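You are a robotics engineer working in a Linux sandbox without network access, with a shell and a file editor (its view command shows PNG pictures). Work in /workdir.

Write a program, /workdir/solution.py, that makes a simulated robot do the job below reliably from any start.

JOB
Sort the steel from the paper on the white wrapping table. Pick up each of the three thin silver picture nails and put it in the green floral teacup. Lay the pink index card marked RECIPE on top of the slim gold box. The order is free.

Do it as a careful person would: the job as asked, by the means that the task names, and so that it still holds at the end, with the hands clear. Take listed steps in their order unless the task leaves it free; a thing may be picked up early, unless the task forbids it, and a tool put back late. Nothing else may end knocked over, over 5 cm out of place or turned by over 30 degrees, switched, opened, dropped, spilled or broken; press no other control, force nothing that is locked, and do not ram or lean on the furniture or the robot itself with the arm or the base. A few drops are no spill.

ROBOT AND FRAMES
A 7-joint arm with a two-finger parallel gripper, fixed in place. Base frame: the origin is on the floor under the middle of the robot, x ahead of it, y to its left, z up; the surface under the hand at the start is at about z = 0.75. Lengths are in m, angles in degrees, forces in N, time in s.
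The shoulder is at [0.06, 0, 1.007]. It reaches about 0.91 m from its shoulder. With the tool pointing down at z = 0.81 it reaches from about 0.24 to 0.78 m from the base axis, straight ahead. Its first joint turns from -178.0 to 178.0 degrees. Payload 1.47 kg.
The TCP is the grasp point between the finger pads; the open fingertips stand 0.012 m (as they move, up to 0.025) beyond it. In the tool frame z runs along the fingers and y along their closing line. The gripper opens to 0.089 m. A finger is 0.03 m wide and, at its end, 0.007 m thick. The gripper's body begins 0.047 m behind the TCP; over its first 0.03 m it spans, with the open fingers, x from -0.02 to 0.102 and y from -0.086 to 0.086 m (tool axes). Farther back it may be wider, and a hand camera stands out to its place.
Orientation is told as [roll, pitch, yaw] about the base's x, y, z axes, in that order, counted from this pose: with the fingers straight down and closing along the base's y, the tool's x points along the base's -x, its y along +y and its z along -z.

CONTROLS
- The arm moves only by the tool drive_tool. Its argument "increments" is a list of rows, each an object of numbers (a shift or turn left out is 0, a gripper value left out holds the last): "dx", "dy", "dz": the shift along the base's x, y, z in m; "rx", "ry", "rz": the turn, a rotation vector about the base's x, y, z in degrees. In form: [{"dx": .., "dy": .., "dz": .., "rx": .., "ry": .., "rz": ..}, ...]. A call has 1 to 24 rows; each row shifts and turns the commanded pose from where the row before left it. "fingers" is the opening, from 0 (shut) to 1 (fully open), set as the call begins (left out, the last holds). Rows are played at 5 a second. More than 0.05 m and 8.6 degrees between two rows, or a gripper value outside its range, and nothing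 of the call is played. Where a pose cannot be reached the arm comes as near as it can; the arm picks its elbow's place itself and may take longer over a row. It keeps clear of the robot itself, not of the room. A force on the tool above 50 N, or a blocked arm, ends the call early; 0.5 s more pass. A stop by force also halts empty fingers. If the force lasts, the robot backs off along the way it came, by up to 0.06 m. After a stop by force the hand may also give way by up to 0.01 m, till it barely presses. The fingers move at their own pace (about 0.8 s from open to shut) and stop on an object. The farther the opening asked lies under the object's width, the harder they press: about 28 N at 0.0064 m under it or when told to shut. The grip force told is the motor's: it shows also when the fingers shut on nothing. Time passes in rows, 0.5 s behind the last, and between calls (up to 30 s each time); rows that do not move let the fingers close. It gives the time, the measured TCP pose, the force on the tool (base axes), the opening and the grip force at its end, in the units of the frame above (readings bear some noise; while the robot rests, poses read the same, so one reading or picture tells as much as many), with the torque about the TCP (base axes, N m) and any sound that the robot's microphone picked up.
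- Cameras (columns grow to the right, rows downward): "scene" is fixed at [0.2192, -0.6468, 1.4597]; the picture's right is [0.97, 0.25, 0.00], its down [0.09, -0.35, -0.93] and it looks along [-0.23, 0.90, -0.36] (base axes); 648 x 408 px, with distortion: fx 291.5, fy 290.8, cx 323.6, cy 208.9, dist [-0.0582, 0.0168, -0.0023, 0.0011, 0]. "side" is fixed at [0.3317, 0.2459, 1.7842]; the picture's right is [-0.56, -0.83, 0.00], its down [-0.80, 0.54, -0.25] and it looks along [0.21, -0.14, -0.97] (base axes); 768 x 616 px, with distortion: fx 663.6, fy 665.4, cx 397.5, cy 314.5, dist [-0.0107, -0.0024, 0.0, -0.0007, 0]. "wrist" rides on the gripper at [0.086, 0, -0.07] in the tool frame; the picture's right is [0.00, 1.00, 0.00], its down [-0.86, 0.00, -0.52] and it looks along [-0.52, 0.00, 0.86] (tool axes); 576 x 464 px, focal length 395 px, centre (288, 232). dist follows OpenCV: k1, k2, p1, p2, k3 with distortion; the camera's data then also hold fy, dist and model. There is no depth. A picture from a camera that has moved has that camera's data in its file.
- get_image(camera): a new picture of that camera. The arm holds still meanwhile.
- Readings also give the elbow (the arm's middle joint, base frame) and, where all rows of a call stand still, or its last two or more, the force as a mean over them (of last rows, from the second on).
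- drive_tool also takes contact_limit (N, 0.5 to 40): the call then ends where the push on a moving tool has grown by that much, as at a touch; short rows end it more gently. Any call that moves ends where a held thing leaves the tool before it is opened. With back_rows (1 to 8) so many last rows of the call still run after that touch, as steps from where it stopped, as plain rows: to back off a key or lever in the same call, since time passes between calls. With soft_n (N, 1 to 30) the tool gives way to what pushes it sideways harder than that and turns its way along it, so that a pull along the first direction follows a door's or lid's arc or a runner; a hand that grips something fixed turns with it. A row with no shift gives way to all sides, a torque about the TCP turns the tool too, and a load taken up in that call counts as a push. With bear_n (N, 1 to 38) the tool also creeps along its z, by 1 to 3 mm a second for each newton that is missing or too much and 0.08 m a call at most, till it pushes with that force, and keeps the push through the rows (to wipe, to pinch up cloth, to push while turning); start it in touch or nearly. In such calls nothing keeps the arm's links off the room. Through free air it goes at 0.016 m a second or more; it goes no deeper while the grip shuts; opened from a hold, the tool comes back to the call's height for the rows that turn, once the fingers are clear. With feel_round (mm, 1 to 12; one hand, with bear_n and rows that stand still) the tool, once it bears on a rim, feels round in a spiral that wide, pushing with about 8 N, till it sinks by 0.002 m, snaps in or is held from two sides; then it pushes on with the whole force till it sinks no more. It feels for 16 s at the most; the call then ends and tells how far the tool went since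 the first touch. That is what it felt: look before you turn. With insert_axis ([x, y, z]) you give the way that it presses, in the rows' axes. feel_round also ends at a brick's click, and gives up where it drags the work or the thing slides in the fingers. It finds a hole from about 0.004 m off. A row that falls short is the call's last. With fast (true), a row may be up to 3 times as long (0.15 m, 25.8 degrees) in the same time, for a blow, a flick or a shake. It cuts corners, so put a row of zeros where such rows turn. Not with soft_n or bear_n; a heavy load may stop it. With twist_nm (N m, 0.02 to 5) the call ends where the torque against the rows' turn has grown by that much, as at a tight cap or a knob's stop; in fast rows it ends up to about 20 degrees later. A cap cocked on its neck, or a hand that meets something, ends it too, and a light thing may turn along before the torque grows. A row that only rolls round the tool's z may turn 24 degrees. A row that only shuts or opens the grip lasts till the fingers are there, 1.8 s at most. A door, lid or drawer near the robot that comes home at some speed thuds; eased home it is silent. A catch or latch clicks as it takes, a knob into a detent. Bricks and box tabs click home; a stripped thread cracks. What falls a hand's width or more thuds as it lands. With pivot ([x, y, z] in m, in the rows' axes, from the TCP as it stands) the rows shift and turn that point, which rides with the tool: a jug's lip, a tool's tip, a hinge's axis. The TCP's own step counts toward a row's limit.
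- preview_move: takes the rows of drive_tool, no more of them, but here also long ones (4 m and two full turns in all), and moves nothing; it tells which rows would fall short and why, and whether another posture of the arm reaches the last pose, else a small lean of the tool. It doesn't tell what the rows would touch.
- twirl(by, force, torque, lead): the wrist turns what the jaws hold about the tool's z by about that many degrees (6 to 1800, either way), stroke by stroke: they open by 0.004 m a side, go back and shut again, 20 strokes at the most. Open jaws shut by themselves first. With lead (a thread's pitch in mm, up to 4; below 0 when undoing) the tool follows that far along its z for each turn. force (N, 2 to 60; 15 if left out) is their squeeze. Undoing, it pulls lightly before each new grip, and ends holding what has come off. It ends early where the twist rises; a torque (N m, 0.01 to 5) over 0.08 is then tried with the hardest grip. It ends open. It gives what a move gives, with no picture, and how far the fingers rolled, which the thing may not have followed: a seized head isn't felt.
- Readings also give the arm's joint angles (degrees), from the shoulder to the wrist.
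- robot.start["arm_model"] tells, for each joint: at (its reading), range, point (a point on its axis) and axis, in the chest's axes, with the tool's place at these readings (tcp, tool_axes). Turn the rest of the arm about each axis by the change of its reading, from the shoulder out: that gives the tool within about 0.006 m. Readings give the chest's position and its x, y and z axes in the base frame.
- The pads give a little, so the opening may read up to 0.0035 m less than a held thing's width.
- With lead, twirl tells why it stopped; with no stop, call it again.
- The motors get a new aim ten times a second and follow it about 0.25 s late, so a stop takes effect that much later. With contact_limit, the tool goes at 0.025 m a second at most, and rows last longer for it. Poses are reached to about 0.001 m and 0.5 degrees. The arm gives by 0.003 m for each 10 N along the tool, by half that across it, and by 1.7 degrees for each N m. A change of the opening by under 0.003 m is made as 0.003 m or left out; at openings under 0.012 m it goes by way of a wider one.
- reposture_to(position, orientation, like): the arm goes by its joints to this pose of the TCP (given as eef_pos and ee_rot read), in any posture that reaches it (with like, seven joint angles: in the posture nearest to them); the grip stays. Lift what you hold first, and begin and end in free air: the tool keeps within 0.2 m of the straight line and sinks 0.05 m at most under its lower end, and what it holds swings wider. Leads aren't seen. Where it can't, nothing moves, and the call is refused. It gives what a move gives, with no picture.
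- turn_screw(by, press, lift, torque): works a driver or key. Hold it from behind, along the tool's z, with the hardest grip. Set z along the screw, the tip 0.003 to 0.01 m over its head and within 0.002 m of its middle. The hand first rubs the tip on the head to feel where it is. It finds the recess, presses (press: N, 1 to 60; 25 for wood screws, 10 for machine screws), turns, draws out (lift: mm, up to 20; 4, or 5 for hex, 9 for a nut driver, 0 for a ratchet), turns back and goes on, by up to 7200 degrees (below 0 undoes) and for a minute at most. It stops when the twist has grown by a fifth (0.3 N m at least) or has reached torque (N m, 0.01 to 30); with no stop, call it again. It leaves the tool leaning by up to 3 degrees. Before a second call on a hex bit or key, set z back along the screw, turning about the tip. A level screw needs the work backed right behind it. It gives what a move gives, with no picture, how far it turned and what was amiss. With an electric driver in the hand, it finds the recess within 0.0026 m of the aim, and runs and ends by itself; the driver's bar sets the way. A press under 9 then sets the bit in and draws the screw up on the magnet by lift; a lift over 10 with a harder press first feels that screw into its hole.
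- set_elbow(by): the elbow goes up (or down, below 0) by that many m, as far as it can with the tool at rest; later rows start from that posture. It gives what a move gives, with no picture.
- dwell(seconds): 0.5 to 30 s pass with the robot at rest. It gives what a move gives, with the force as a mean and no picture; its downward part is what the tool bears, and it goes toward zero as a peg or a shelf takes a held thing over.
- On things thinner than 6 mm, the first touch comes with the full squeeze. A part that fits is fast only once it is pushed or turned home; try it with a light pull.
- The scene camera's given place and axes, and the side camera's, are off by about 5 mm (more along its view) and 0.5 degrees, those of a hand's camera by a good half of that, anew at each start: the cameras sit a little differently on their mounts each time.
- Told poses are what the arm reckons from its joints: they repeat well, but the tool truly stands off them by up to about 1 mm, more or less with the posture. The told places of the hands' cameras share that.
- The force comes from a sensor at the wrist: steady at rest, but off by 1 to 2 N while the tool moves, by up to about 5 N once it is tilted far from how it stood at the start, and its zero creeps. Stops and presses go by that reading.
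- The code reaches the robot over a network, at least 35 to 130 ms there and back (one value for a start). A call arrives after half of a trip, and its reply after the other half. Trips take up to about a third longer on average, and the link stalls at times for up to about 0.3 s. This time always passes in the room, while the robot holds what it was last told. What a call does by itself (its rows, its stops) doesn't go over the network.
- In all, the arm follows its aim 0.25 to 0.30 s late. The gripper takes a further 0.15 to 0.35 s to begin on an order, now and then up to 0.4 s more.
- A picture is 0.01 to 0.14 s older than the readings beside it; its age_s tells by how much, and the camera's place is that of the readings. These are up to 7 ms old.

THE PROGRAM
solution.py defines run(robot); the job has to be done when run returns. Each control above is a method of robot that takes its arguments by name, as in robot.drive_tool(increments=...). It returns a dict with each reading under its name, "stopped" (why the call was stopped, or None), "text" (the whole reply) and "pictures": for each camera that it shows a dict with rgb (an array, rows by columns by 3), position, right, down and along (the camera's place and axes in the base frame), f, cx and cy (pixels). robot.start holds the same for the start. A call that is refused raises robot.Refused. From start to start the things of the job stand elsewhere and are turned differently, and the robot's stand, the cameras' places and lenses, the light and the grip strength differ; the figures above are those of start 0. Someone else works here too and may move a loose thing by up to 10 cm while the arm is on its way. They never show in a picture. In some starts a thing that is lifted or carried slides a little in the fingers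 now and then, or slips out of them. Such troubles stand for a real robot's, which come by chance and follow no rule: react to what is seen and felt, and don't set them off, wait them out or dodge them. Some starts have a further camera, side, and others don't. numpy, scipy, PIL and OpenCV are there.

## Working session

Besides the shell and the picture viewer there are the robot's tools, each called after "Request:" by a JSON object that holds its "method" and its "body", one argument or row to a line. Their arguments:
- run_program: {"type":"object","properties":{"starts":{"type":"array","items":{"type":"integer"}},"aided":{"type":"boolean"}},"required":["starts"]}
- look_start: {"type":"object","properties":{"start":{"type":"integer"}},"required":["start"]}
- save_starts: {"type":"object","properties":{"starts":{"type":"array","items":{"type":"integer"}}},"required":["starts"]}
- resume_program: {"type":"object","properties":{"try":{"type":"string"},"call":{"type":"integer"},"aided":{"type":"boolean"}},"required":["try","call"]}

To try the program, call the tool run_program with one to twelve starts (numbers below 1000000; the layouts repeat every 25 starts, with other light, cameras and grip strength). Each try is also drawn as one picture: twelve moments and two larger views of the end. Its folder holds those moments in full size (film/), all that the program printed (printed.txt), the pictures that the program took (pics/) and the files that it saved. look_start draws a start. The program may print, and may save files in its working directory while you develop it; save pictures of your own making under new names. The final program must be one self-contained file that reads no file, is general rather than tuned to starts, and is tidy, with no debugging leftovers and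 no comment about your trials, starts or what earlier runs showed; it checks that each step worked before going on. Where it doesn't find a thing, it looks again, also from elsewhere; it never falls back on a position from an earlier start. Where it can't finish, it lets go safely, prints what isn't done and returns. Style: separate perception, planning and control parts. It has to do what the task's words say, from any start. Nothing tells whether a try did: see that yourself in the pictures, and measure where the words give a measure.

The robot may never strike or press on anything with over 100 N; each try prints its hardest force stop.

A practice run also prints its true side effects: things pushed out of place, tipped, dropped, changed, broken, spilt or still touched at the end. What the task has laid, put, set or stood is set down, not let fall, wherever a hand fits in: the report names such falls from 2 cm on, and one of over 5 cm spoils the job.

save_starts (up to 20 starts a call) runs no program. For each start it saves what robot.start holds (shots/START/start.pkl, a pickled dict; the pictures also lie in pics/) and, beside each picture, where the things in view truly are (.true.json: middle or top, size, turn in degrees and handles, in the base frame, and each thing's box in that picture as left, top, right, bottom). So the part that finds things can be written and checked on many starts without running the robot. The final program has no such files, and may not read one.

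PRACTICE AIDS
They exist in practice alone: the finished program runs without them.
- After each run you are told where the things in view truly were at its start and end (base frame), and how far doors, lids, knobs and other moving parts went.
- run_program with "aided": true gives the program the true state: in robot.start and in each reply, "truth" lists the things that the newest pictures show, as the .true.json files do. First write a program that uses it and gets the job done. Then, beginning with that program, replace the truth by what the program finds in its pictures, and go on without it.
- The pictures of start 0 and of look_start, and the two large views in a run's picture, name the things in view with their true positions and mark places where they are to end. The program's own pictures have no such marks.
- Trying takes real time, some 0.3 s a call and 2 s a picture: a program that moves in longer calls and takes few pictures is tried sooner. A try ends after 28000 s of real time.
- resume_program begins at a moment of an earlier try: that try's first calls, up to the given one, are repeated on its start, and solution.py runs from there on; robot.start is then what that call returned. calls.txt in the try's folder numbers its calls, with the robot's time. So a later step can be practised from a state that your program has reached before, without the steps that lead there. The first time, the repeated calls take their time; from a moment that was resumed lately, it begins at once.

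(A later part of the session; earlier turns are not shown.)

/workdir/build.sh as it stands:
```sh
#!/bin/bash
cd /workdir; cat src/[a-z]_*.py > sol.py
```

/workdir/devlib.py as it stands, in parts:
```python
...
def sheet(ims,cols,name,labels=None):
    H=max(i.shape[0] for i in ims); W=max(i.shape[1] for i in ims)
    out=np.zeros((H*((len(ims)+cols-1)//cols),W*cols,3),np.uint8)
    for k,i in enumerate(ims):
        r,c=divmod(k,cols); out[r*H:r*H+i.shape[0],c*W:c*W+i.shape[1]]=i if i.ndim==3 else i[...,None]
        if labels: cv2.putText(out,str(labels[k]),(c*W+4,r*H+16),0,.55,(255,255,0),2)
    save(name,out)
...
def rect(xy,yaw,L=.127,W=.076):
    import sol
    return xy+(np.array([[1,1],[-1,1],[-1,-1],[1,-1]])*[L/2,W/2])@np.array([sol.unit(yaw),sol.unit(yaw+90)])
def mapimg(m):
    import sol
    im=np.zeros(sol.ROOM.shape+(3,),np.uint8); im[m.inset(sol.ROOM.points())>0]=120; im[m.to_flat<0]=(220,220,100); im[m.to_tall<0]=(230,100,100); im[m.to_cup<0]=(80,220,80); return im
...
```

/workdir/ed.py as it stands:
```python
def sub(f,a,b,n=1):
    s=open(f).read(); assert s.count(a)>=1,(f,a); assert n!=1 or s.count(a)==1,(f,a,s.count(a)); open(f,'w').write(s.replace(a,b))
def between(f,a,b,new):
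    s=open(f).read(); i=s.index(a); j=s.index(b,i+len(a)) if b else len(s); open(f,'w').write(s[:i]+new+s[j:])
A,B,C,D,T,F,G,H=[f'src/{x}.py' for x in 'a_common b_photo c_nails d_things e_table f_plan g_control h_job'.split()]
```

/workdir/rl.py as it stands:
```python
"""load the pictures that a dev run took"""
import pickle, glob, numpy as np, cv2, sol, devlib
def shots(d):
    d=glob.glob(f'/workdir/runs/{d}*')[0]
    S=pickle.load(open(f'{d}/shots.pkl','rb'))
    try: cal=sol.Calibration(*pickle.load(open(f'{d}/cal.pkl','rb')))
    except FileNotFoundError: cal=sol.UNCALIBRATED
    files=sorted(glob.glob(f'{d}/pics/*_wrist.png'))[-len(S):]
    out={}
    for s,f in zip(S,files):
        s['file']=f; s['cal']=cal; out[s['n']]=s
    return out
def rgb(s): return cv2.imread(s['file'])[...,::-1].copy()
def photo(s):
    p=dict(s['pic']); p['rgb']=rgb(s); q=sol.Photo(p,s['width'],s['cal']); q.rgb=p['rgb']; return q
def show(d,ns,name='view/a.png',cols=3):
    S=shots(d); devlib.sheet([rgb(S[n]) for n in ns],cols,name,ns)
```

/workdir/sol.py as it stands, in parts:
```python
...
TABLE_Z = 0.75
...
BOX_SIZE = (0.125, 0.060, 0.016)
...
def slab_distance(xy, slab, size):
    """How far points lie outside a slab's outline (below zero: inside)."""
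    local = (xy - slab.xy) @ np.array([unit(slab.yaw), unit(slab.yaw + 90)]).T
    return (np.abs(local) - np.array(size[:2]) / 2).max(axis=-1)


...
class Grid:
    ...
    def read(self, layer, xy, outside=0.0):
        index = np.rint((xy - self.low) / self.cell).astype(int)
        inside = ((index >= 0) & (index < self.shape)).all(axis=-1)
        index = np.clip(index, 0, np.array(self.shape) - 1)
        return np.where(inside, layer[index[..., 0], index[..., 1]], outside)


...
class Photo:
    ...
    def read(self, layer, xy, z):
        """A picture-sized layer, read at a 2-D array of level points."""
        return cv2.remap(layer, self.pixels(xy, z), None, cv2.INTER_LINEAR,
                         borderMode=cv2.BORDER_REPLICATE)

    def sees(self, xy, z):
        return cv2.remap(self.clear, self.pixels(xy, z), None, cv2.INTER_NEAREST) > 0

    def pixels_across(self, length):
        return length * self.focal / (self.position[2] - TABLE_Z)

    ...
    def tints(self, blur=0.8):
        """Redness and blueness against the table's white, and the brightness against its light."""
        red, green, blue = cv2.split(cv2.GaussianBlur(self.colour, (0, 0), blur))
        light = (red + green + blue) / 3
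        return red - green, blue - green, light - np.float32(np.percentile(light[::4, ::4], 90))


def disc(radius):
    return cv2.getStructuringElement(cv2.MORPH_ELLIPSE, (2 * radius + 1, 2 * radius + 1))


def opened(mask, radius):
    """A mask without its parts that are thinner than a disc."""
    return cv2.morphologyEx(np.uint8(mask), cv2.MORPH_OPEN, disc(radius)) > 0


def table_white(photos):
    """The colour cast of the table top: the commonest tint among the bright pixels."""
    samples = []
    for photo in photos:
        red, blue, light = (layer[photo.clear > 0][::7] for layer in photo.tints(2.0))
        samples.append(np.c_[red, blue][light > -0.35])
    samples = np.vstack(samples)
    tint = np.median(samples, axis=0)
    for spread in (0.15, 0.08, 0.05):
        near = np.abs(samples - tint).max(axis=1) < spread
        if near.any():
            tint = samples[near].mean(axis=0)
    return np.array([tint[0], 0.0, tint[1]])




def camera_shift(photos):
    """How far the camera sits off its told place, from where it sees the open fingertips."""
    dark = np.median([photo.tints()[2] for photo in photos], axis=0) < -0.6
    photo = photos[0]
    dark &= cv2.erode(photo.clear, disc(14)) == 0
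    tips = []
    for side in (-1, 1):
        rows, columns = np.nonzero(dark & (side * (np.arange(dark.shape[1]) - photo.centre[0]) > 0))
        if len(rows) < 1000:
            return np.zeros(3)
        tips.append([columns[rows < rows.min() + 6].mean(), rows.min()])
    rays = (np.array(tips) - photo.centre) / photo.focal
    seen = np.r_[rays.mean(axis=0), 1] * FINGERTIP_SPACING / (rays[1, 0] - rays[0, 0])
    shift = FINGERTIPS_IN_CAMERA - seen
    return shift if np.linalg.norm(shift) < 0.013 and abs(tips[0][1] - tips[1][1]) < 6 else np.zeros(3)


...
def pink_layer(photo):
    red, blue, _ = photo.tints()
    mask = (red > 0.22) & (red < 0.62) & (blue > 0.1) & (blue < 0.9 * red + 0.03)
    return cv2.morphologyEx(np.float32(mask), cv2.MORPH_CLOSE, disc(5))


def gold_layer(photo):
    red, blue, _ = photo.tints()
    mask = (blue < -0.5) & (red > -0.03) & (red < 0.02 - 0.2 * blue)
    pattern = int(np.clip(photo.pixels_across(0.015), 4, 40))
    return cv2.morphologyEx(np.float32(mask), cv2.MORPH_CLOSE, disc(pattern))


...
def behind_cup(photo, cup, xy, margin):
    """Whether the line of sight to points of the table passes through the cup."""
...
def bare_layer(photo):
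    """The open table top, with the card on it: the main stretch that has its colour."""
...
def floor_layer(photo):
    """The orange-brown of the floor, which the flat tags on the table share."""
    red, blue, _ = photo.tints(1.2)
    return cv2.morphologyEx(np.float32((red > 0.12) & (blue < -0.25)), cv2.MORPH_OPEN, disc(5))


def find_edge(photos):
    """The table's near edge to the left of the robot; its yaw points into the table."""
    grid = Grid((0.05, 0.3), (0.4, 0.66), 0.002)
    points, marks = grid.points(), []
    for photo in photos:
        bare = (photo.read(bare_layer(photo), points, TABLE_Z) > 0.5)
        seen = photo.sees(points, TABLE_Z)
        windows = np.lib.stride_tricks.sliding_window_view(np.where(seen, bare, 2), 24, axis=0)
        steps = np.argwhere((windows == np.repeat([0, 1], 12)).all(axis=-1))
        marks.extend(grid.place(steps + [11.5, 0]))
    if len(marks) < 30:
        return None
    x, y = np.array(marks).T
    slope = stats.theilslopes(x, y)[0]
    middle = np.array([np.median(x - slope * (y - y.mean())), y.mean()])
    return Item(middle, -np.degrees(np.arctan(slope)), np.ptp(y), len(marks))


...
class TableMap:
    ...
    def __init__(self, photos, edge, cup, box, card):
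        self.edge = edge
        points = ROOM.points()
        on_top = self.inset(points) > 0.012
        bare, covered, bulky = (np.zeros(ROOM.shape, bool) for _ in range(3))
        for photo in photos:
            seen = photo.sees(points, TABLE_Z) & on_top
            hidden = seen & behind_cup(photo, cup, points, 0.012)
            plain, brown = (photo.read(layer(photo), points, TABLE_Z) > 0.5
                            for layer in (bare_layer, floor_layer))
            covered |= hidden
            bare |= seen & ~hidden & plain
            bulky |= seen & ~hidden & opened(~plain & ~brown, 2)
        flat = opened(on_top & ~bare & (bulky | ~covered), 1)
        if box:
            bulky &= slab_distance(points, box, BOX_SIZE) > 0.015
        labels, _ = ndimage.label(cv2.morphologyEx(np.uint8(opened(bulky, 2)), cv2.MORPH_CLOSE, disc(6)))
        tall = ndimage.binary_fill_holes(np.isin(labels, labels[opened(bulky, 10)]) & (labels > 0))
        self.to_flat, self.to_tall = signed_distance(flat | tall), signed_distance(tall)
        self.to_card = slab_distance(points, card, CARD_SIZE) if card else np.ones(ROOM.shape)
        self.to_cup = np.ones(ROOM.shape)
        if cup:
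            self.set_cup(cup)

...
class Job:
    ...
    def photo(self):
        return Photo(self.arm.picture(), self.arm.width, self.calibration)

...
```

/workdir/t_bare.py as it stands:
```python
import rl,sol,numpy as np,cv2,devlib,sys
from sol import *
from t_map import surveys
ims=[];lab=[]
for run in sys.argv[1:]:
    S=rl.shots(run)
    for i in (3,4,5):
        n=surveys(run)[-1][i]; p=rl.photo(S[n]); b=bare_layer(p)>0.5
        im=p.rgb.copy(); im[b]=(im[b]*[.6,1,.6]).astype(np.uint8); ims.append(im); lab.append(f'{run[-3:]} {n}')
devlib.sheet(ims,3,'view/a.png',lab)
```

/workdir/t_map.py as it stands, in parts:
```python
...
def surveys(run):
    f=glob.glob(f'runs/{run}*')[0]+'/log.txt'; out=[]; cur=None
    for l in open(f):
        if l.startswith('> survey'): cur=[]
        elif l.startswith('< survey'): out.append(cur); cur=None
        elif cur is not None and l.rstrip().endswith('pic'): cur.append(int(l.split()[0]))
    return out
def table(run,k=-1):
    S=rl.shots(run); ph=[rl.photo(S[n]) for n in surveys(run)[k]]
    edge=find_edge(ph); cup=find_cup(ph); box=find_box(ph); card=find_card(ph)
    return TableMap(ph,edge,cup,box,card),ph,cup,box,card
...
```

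View /workdir/view/a.png

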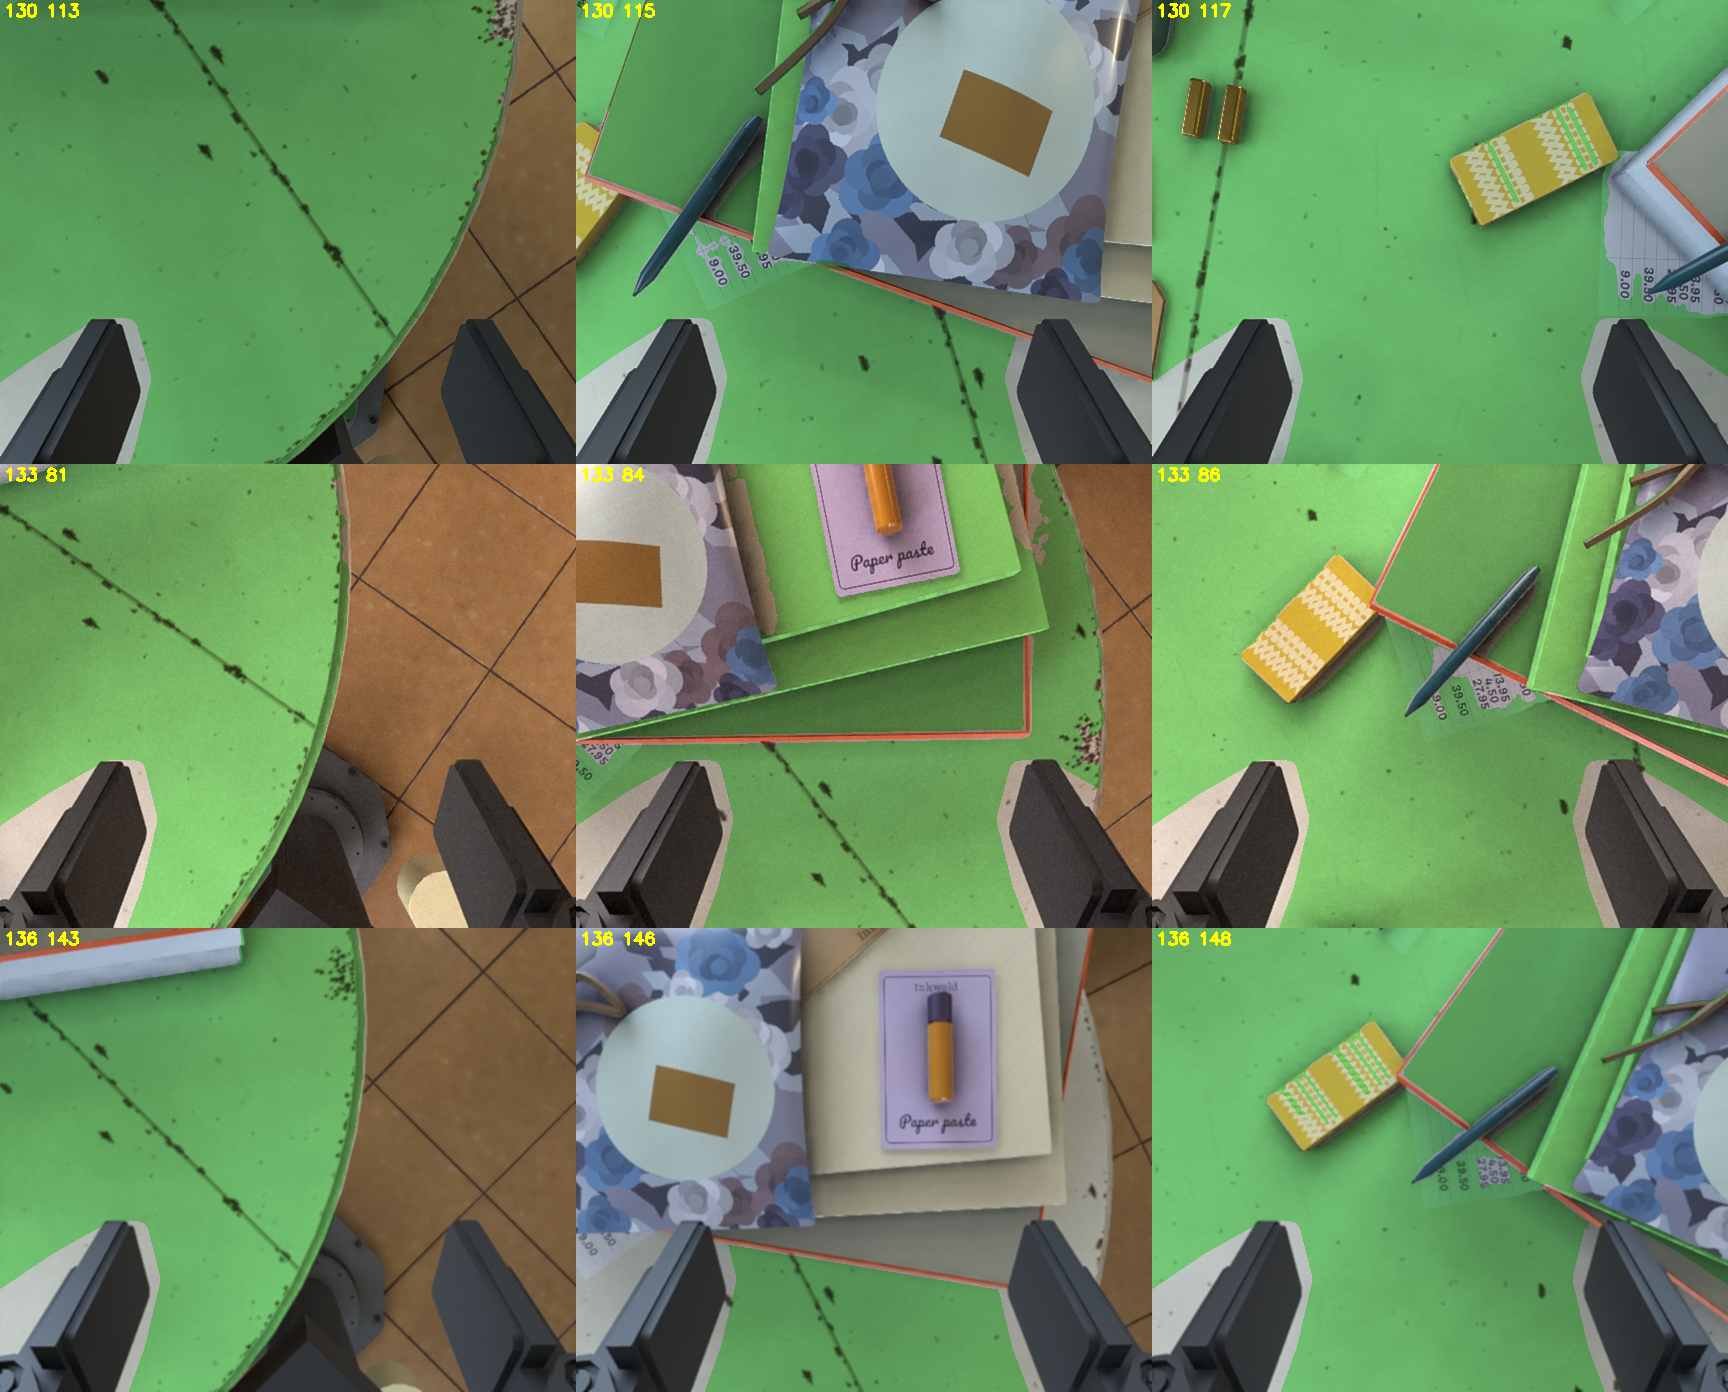

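```bash
cd /workdir
cat > t_hull.py <<'EOF'
import rl,sol,numpy as np,cv2,devlib,sys
from sol import *
from t_map import surveys
def bulky_layer(photo,bare):
    """Large things. Their tops may be as white as the table, so each fills its convex hull."""
    flat = cv2.dilate(np.maximum(floor_layer(photo), gold_layer(photo)), disc(9))
    things = (bare < 0.5) & (flat < 0.5) & (photo.clear > 0)
    labels, _ = ndimage.label(cv2.dilate(np.uint8(things), disc(3)))
    depth = cv2.distanceTransform(np.uint8(things), cv2.DIST_L2, 5)
    hulls = np.zeros_like(bare)
    for label in np.unique(labels[depth > photo.pixels_across(0.04)]):
        cv2.fillConvexPoly(hulls, cv2.convexHull(cv2.findNonZero(np.uint8(things & (labels == label)))), 1)
    return hulls
ims=[];lab=[]
for run in sys.argv[2:]:
    S=rl.shots(run)
    for i in range(8):
        n=surveys(run)[int(sys.argv[1])][i]; p=rl.photo(S[n]); b=bare_layer(p); h=bulky_layer(p,b)>.5; b=(b>.5)&~h
        im=p.rgb.copy(); im[b]=(im[b]*[.6,1,.6]).astype(np.uint8); im[h]=(im[h]*[1,.6,.6]).astype(np.uint8); ims.append(cv2.resize(im,None,fx=.42,fy=.42,interpolation=cv2.INTER_AREA)); lab.append(f'{run[-3:]} {n}')
devlib.sheet(ims,8,'view/a.png',lab)
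EOF
python3 t_hull.py -1 015_start1{25,27,28,30,33,35,36}
```

```text
(no output)
```

View /workdir/view/a.png

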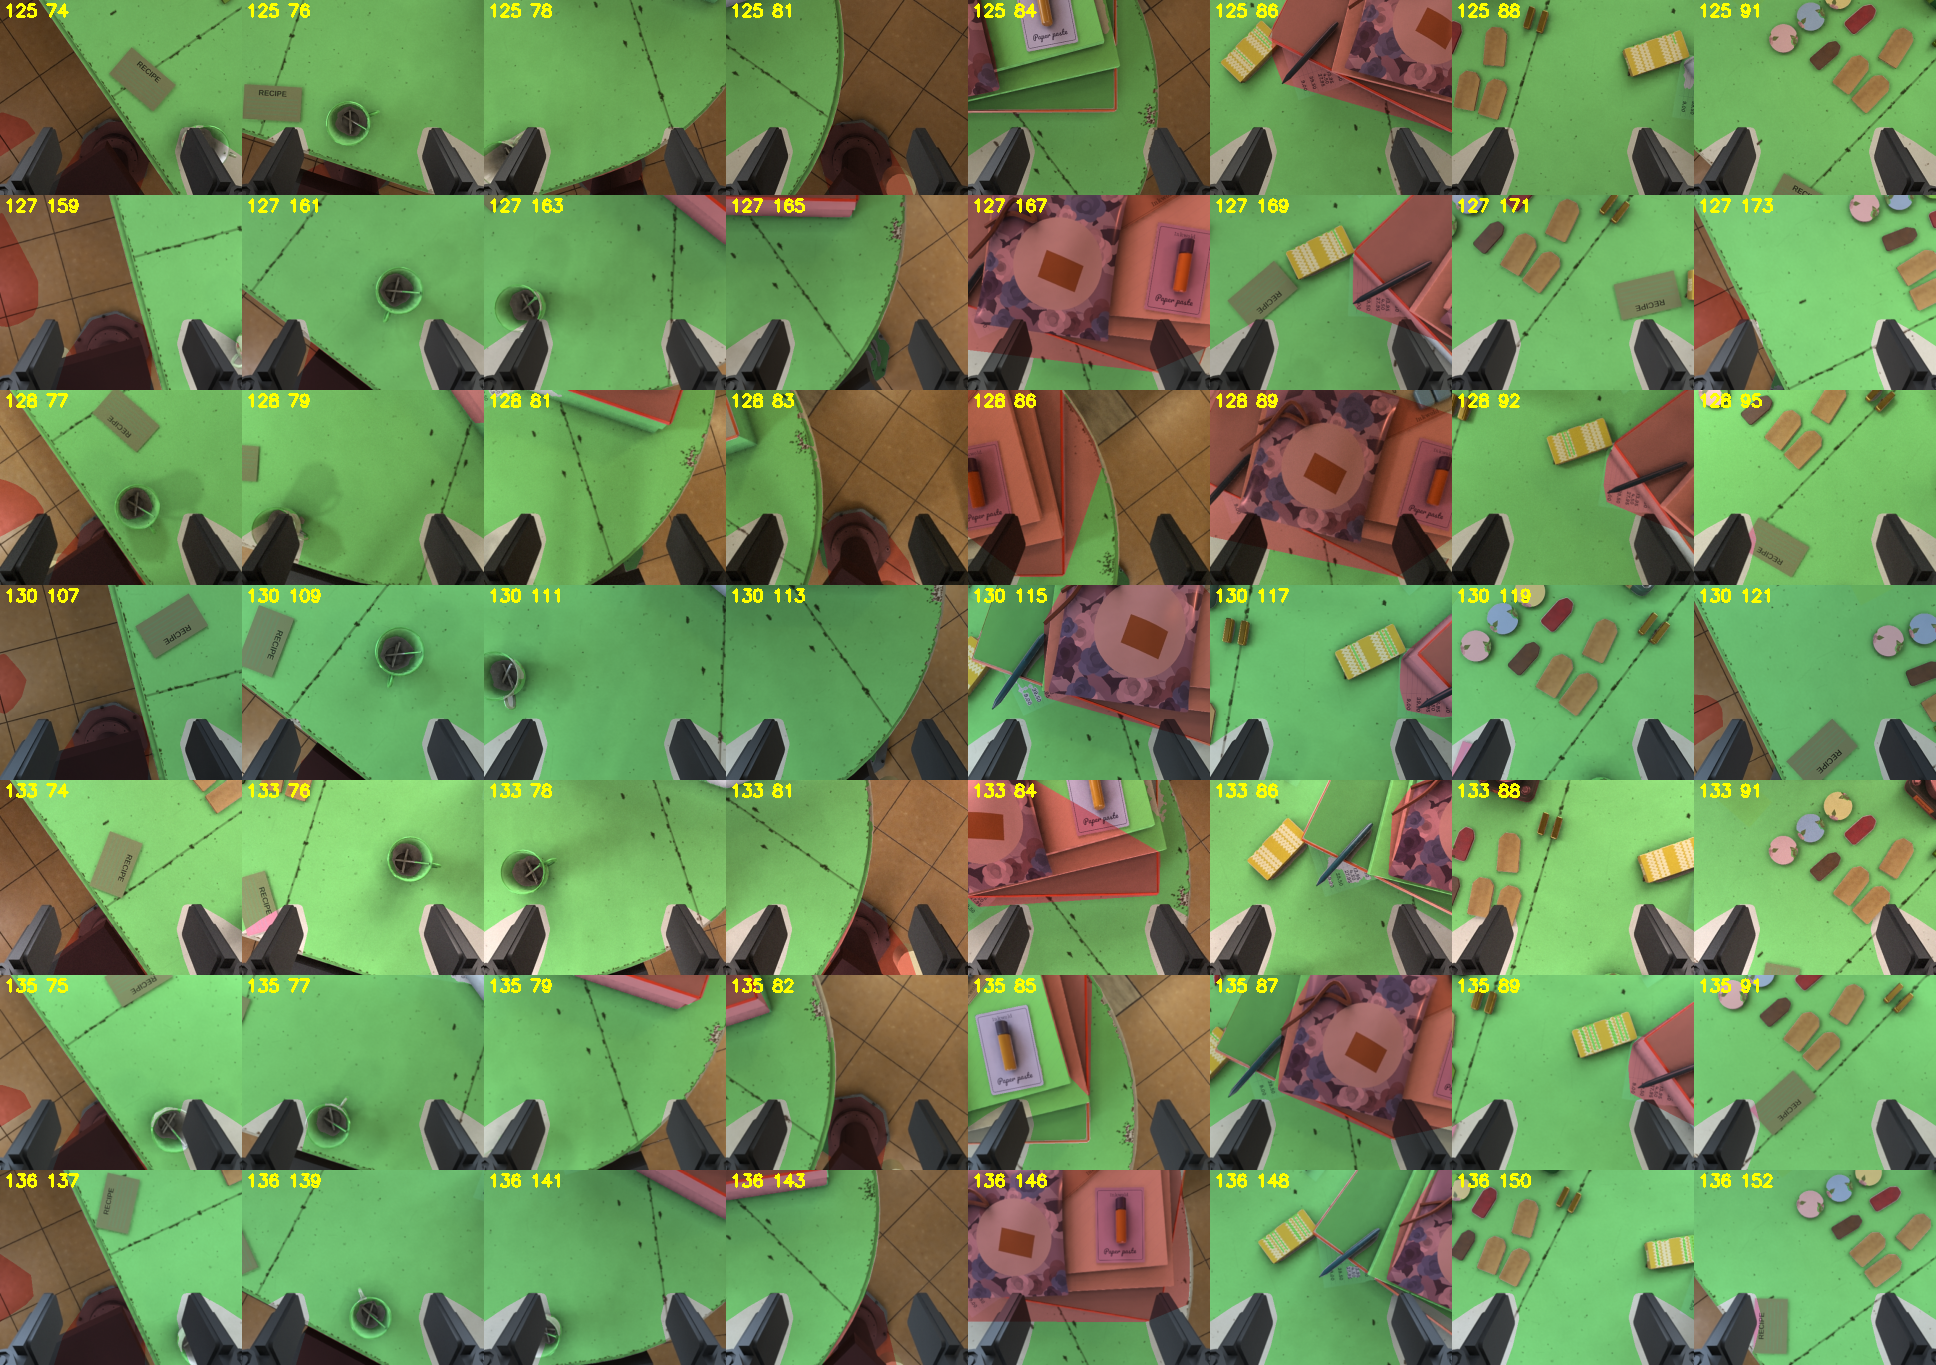

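```bash
cd /workdir; python3 - <<'EOF'
from ed import *
sub(T,'''def find_edge(photos):''','''def bulky_layer(photo, bare):
    """Large things. Their tops may be as white as the table, so each fills its convex hull."""
    low = cv2.dilate(np.maximum(floor_layer(photo), gold_layer(photo)), disc(9))
    things = np.uint8((bare < 0.5) | (photo.tints(0.6)[0] > 0.2) & (pink_layer(photo) < 0.5))
    things &= photo.clear & (low < 0.5)
    labels, count = ndimage.label(cv2.dilate(things, disc(int(photo.pixels_across(0.01)))))
    hulls = np.zeros_like(bare)
    for label in range(1, count + 1):
        hull = cv2.convexHull(cv2.findNonZero(things & (labels == label)))
        if cv2.contourArea(hull) > photo.pixels_across(0.1) ** 2:
            cv2.fillConvexPoly(hulls, hull, 1)
    return hulls


def find_edge(photos):''')
EOF
./build.sh; python3 - <<'EOF'
s=open('/workdir/t_hull.py').read()
i=s.index('def bulky_layer'); j=s.index('ims=[]')
open('/workdir/t_hull.py','w').write(s[:i]+s[j:])
EOF
python3 t_hull.py -1 015_start1{25,27,28,30,33,35,36}
```

```text
(no output)
```

View /workdir/view/a.png

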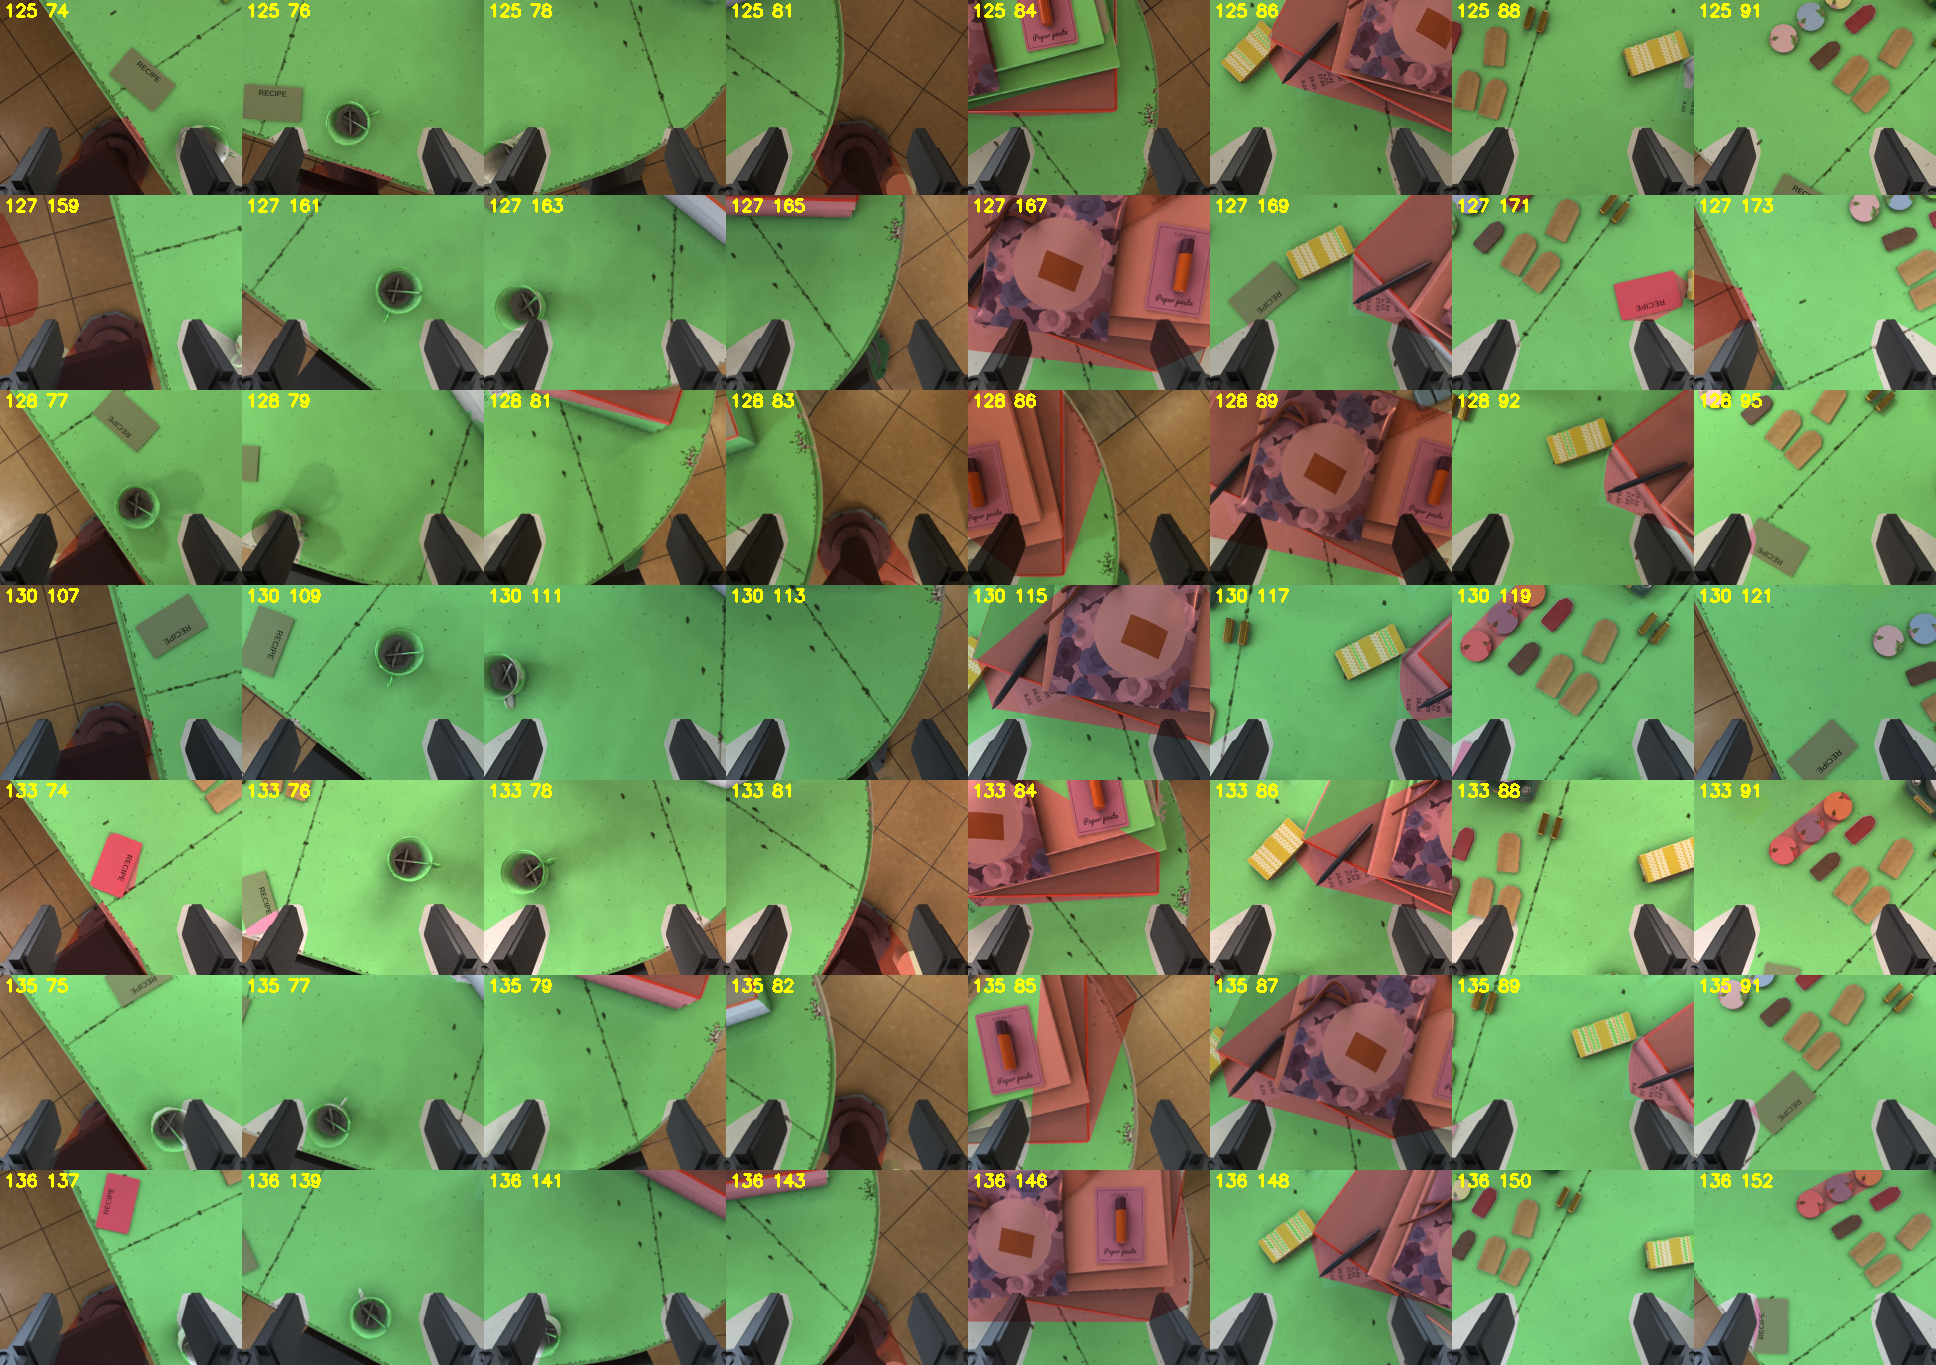

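```bash
cd /workdir; python3 - <<'EOF'
from ed import *
between(T,'def bulky_layer','def find_edge','''def bulky_layer(photo, bare):
    """Large things. Their tops may be as white as the table, so each fills its convex hull."""
    low = np.max([floor_layer(photo), gold_layer(photo), opened(pink_layer(photo), 10)], axis=0)
    things = np.uint8((bare < 0.5) | (photo.tints(0.6)[0] > 0.2))
    things &= photo.clear & (cv2.dilate(low, disc(9)) < 0.5)
    labels, count = ndimage.label(cv2.dilate(things, disc(int(photo.pixels_across(0.01)))))
    hulls = np.zeros_like(bare)
    for label in range(1, count + 1):
        hull = cv2.convexHull(cv2.findNonZero(things & (labels == label)))
        if cv2.contourArea(hull) > photo.pixels_across(0.13) ** 2:
            cv2.fillConvexPoly(hulls, hull, 1)
    return hulls


''')
between(T,'        for photo in photos:\n            seen = photo.sees(points, TABLE_Z) & on_top','        self.to_flat,','''        for photo in photos:
            seen = photo.sees(points, TABLE_Z) & on_top
            hidden = seen & behind_cup(photo, cup, points, 0.012)
            top = bare_layer(photo)
            plain, brown, large = (photo.read(layer, points, TABLE_Z) > 0.5
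                                   for layer in (top, floor_layer(photo), bulky_layer(photo, top)))
            covered |= hidden
            bare |= seen & ~hidden & plain & ~large
            bulky |= seen & ~hidden & (large | opened(~plain & ~brown, 2))
        flat = opened(on_top & ~bare & (bulky | ~covered), 1)
        bulky &= ~bare if False else bulky
        if box:
            bulky &= slab_distance(points, box, BOX_SIZE) > 0.015
        labels, _ = ndimage.label(closed(opened(bulky, 2), 6))
        tall = ndimage.binary_fill_holes(closed(np.isin(labels, labels[opened(bulky, 10)]) & (labels > 0), 10))
''')
sub(T,"        bulky &= ~bare if False else bulky\n","")
sub(B,'def table_white(photos):','''def closed(mask, radius):
    """A mask with its gaps filled that are thinner than a disc."""
    return cv2.morphologyEx(np.uint8(mask), cv2.MORPH_CLOSE, disc(radius)) > 0


def table_white(photos):''')
sub(B,'\n\n\n\ndef camera_shift','\n\ndef camera_shift')
EOF
./build.sh; cat > t_map2.py <<'EOF'
import sys,cv2,numpy as np,devlib
from t_map import *
from multiprocessing import Pool
def one(a):
    run,k=a
    T,ph,cup,box,card=table(run,k); im=devlib.mapimg(T)
    cv2.polylines(im,[np.array([devlib.ix(p) for p in devlib.rect(box.xy,box.yaw,.125,.06)])],True,(0,0,255))
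    if card: cv2.polylines(im,[np.array([devlib.ix(p) for p in devlib.rect(card.xy,card.yaw)])],True,(255,0,255))
    return im[::-1,::-1].copy()
if __name__=='__main__':
    cv2.setNumThreads(1)
    A=[(r,k) for r in sys.argv[1:] for k in (0,1)]
    with Pool() as p: ims=p.map(one,A)
    devlib.sheet(ims,4,'view/a.png',[f'{r[-3:]} {k}' for r,k in A])
EOF
nproc; time python3 t_map2.py 015_start1{25,26,27,28,29,30,31,32,33,34,35,36}
```

```text
2
real	0m45.527s
user	1m28.422s
sys	0m1.429s
```

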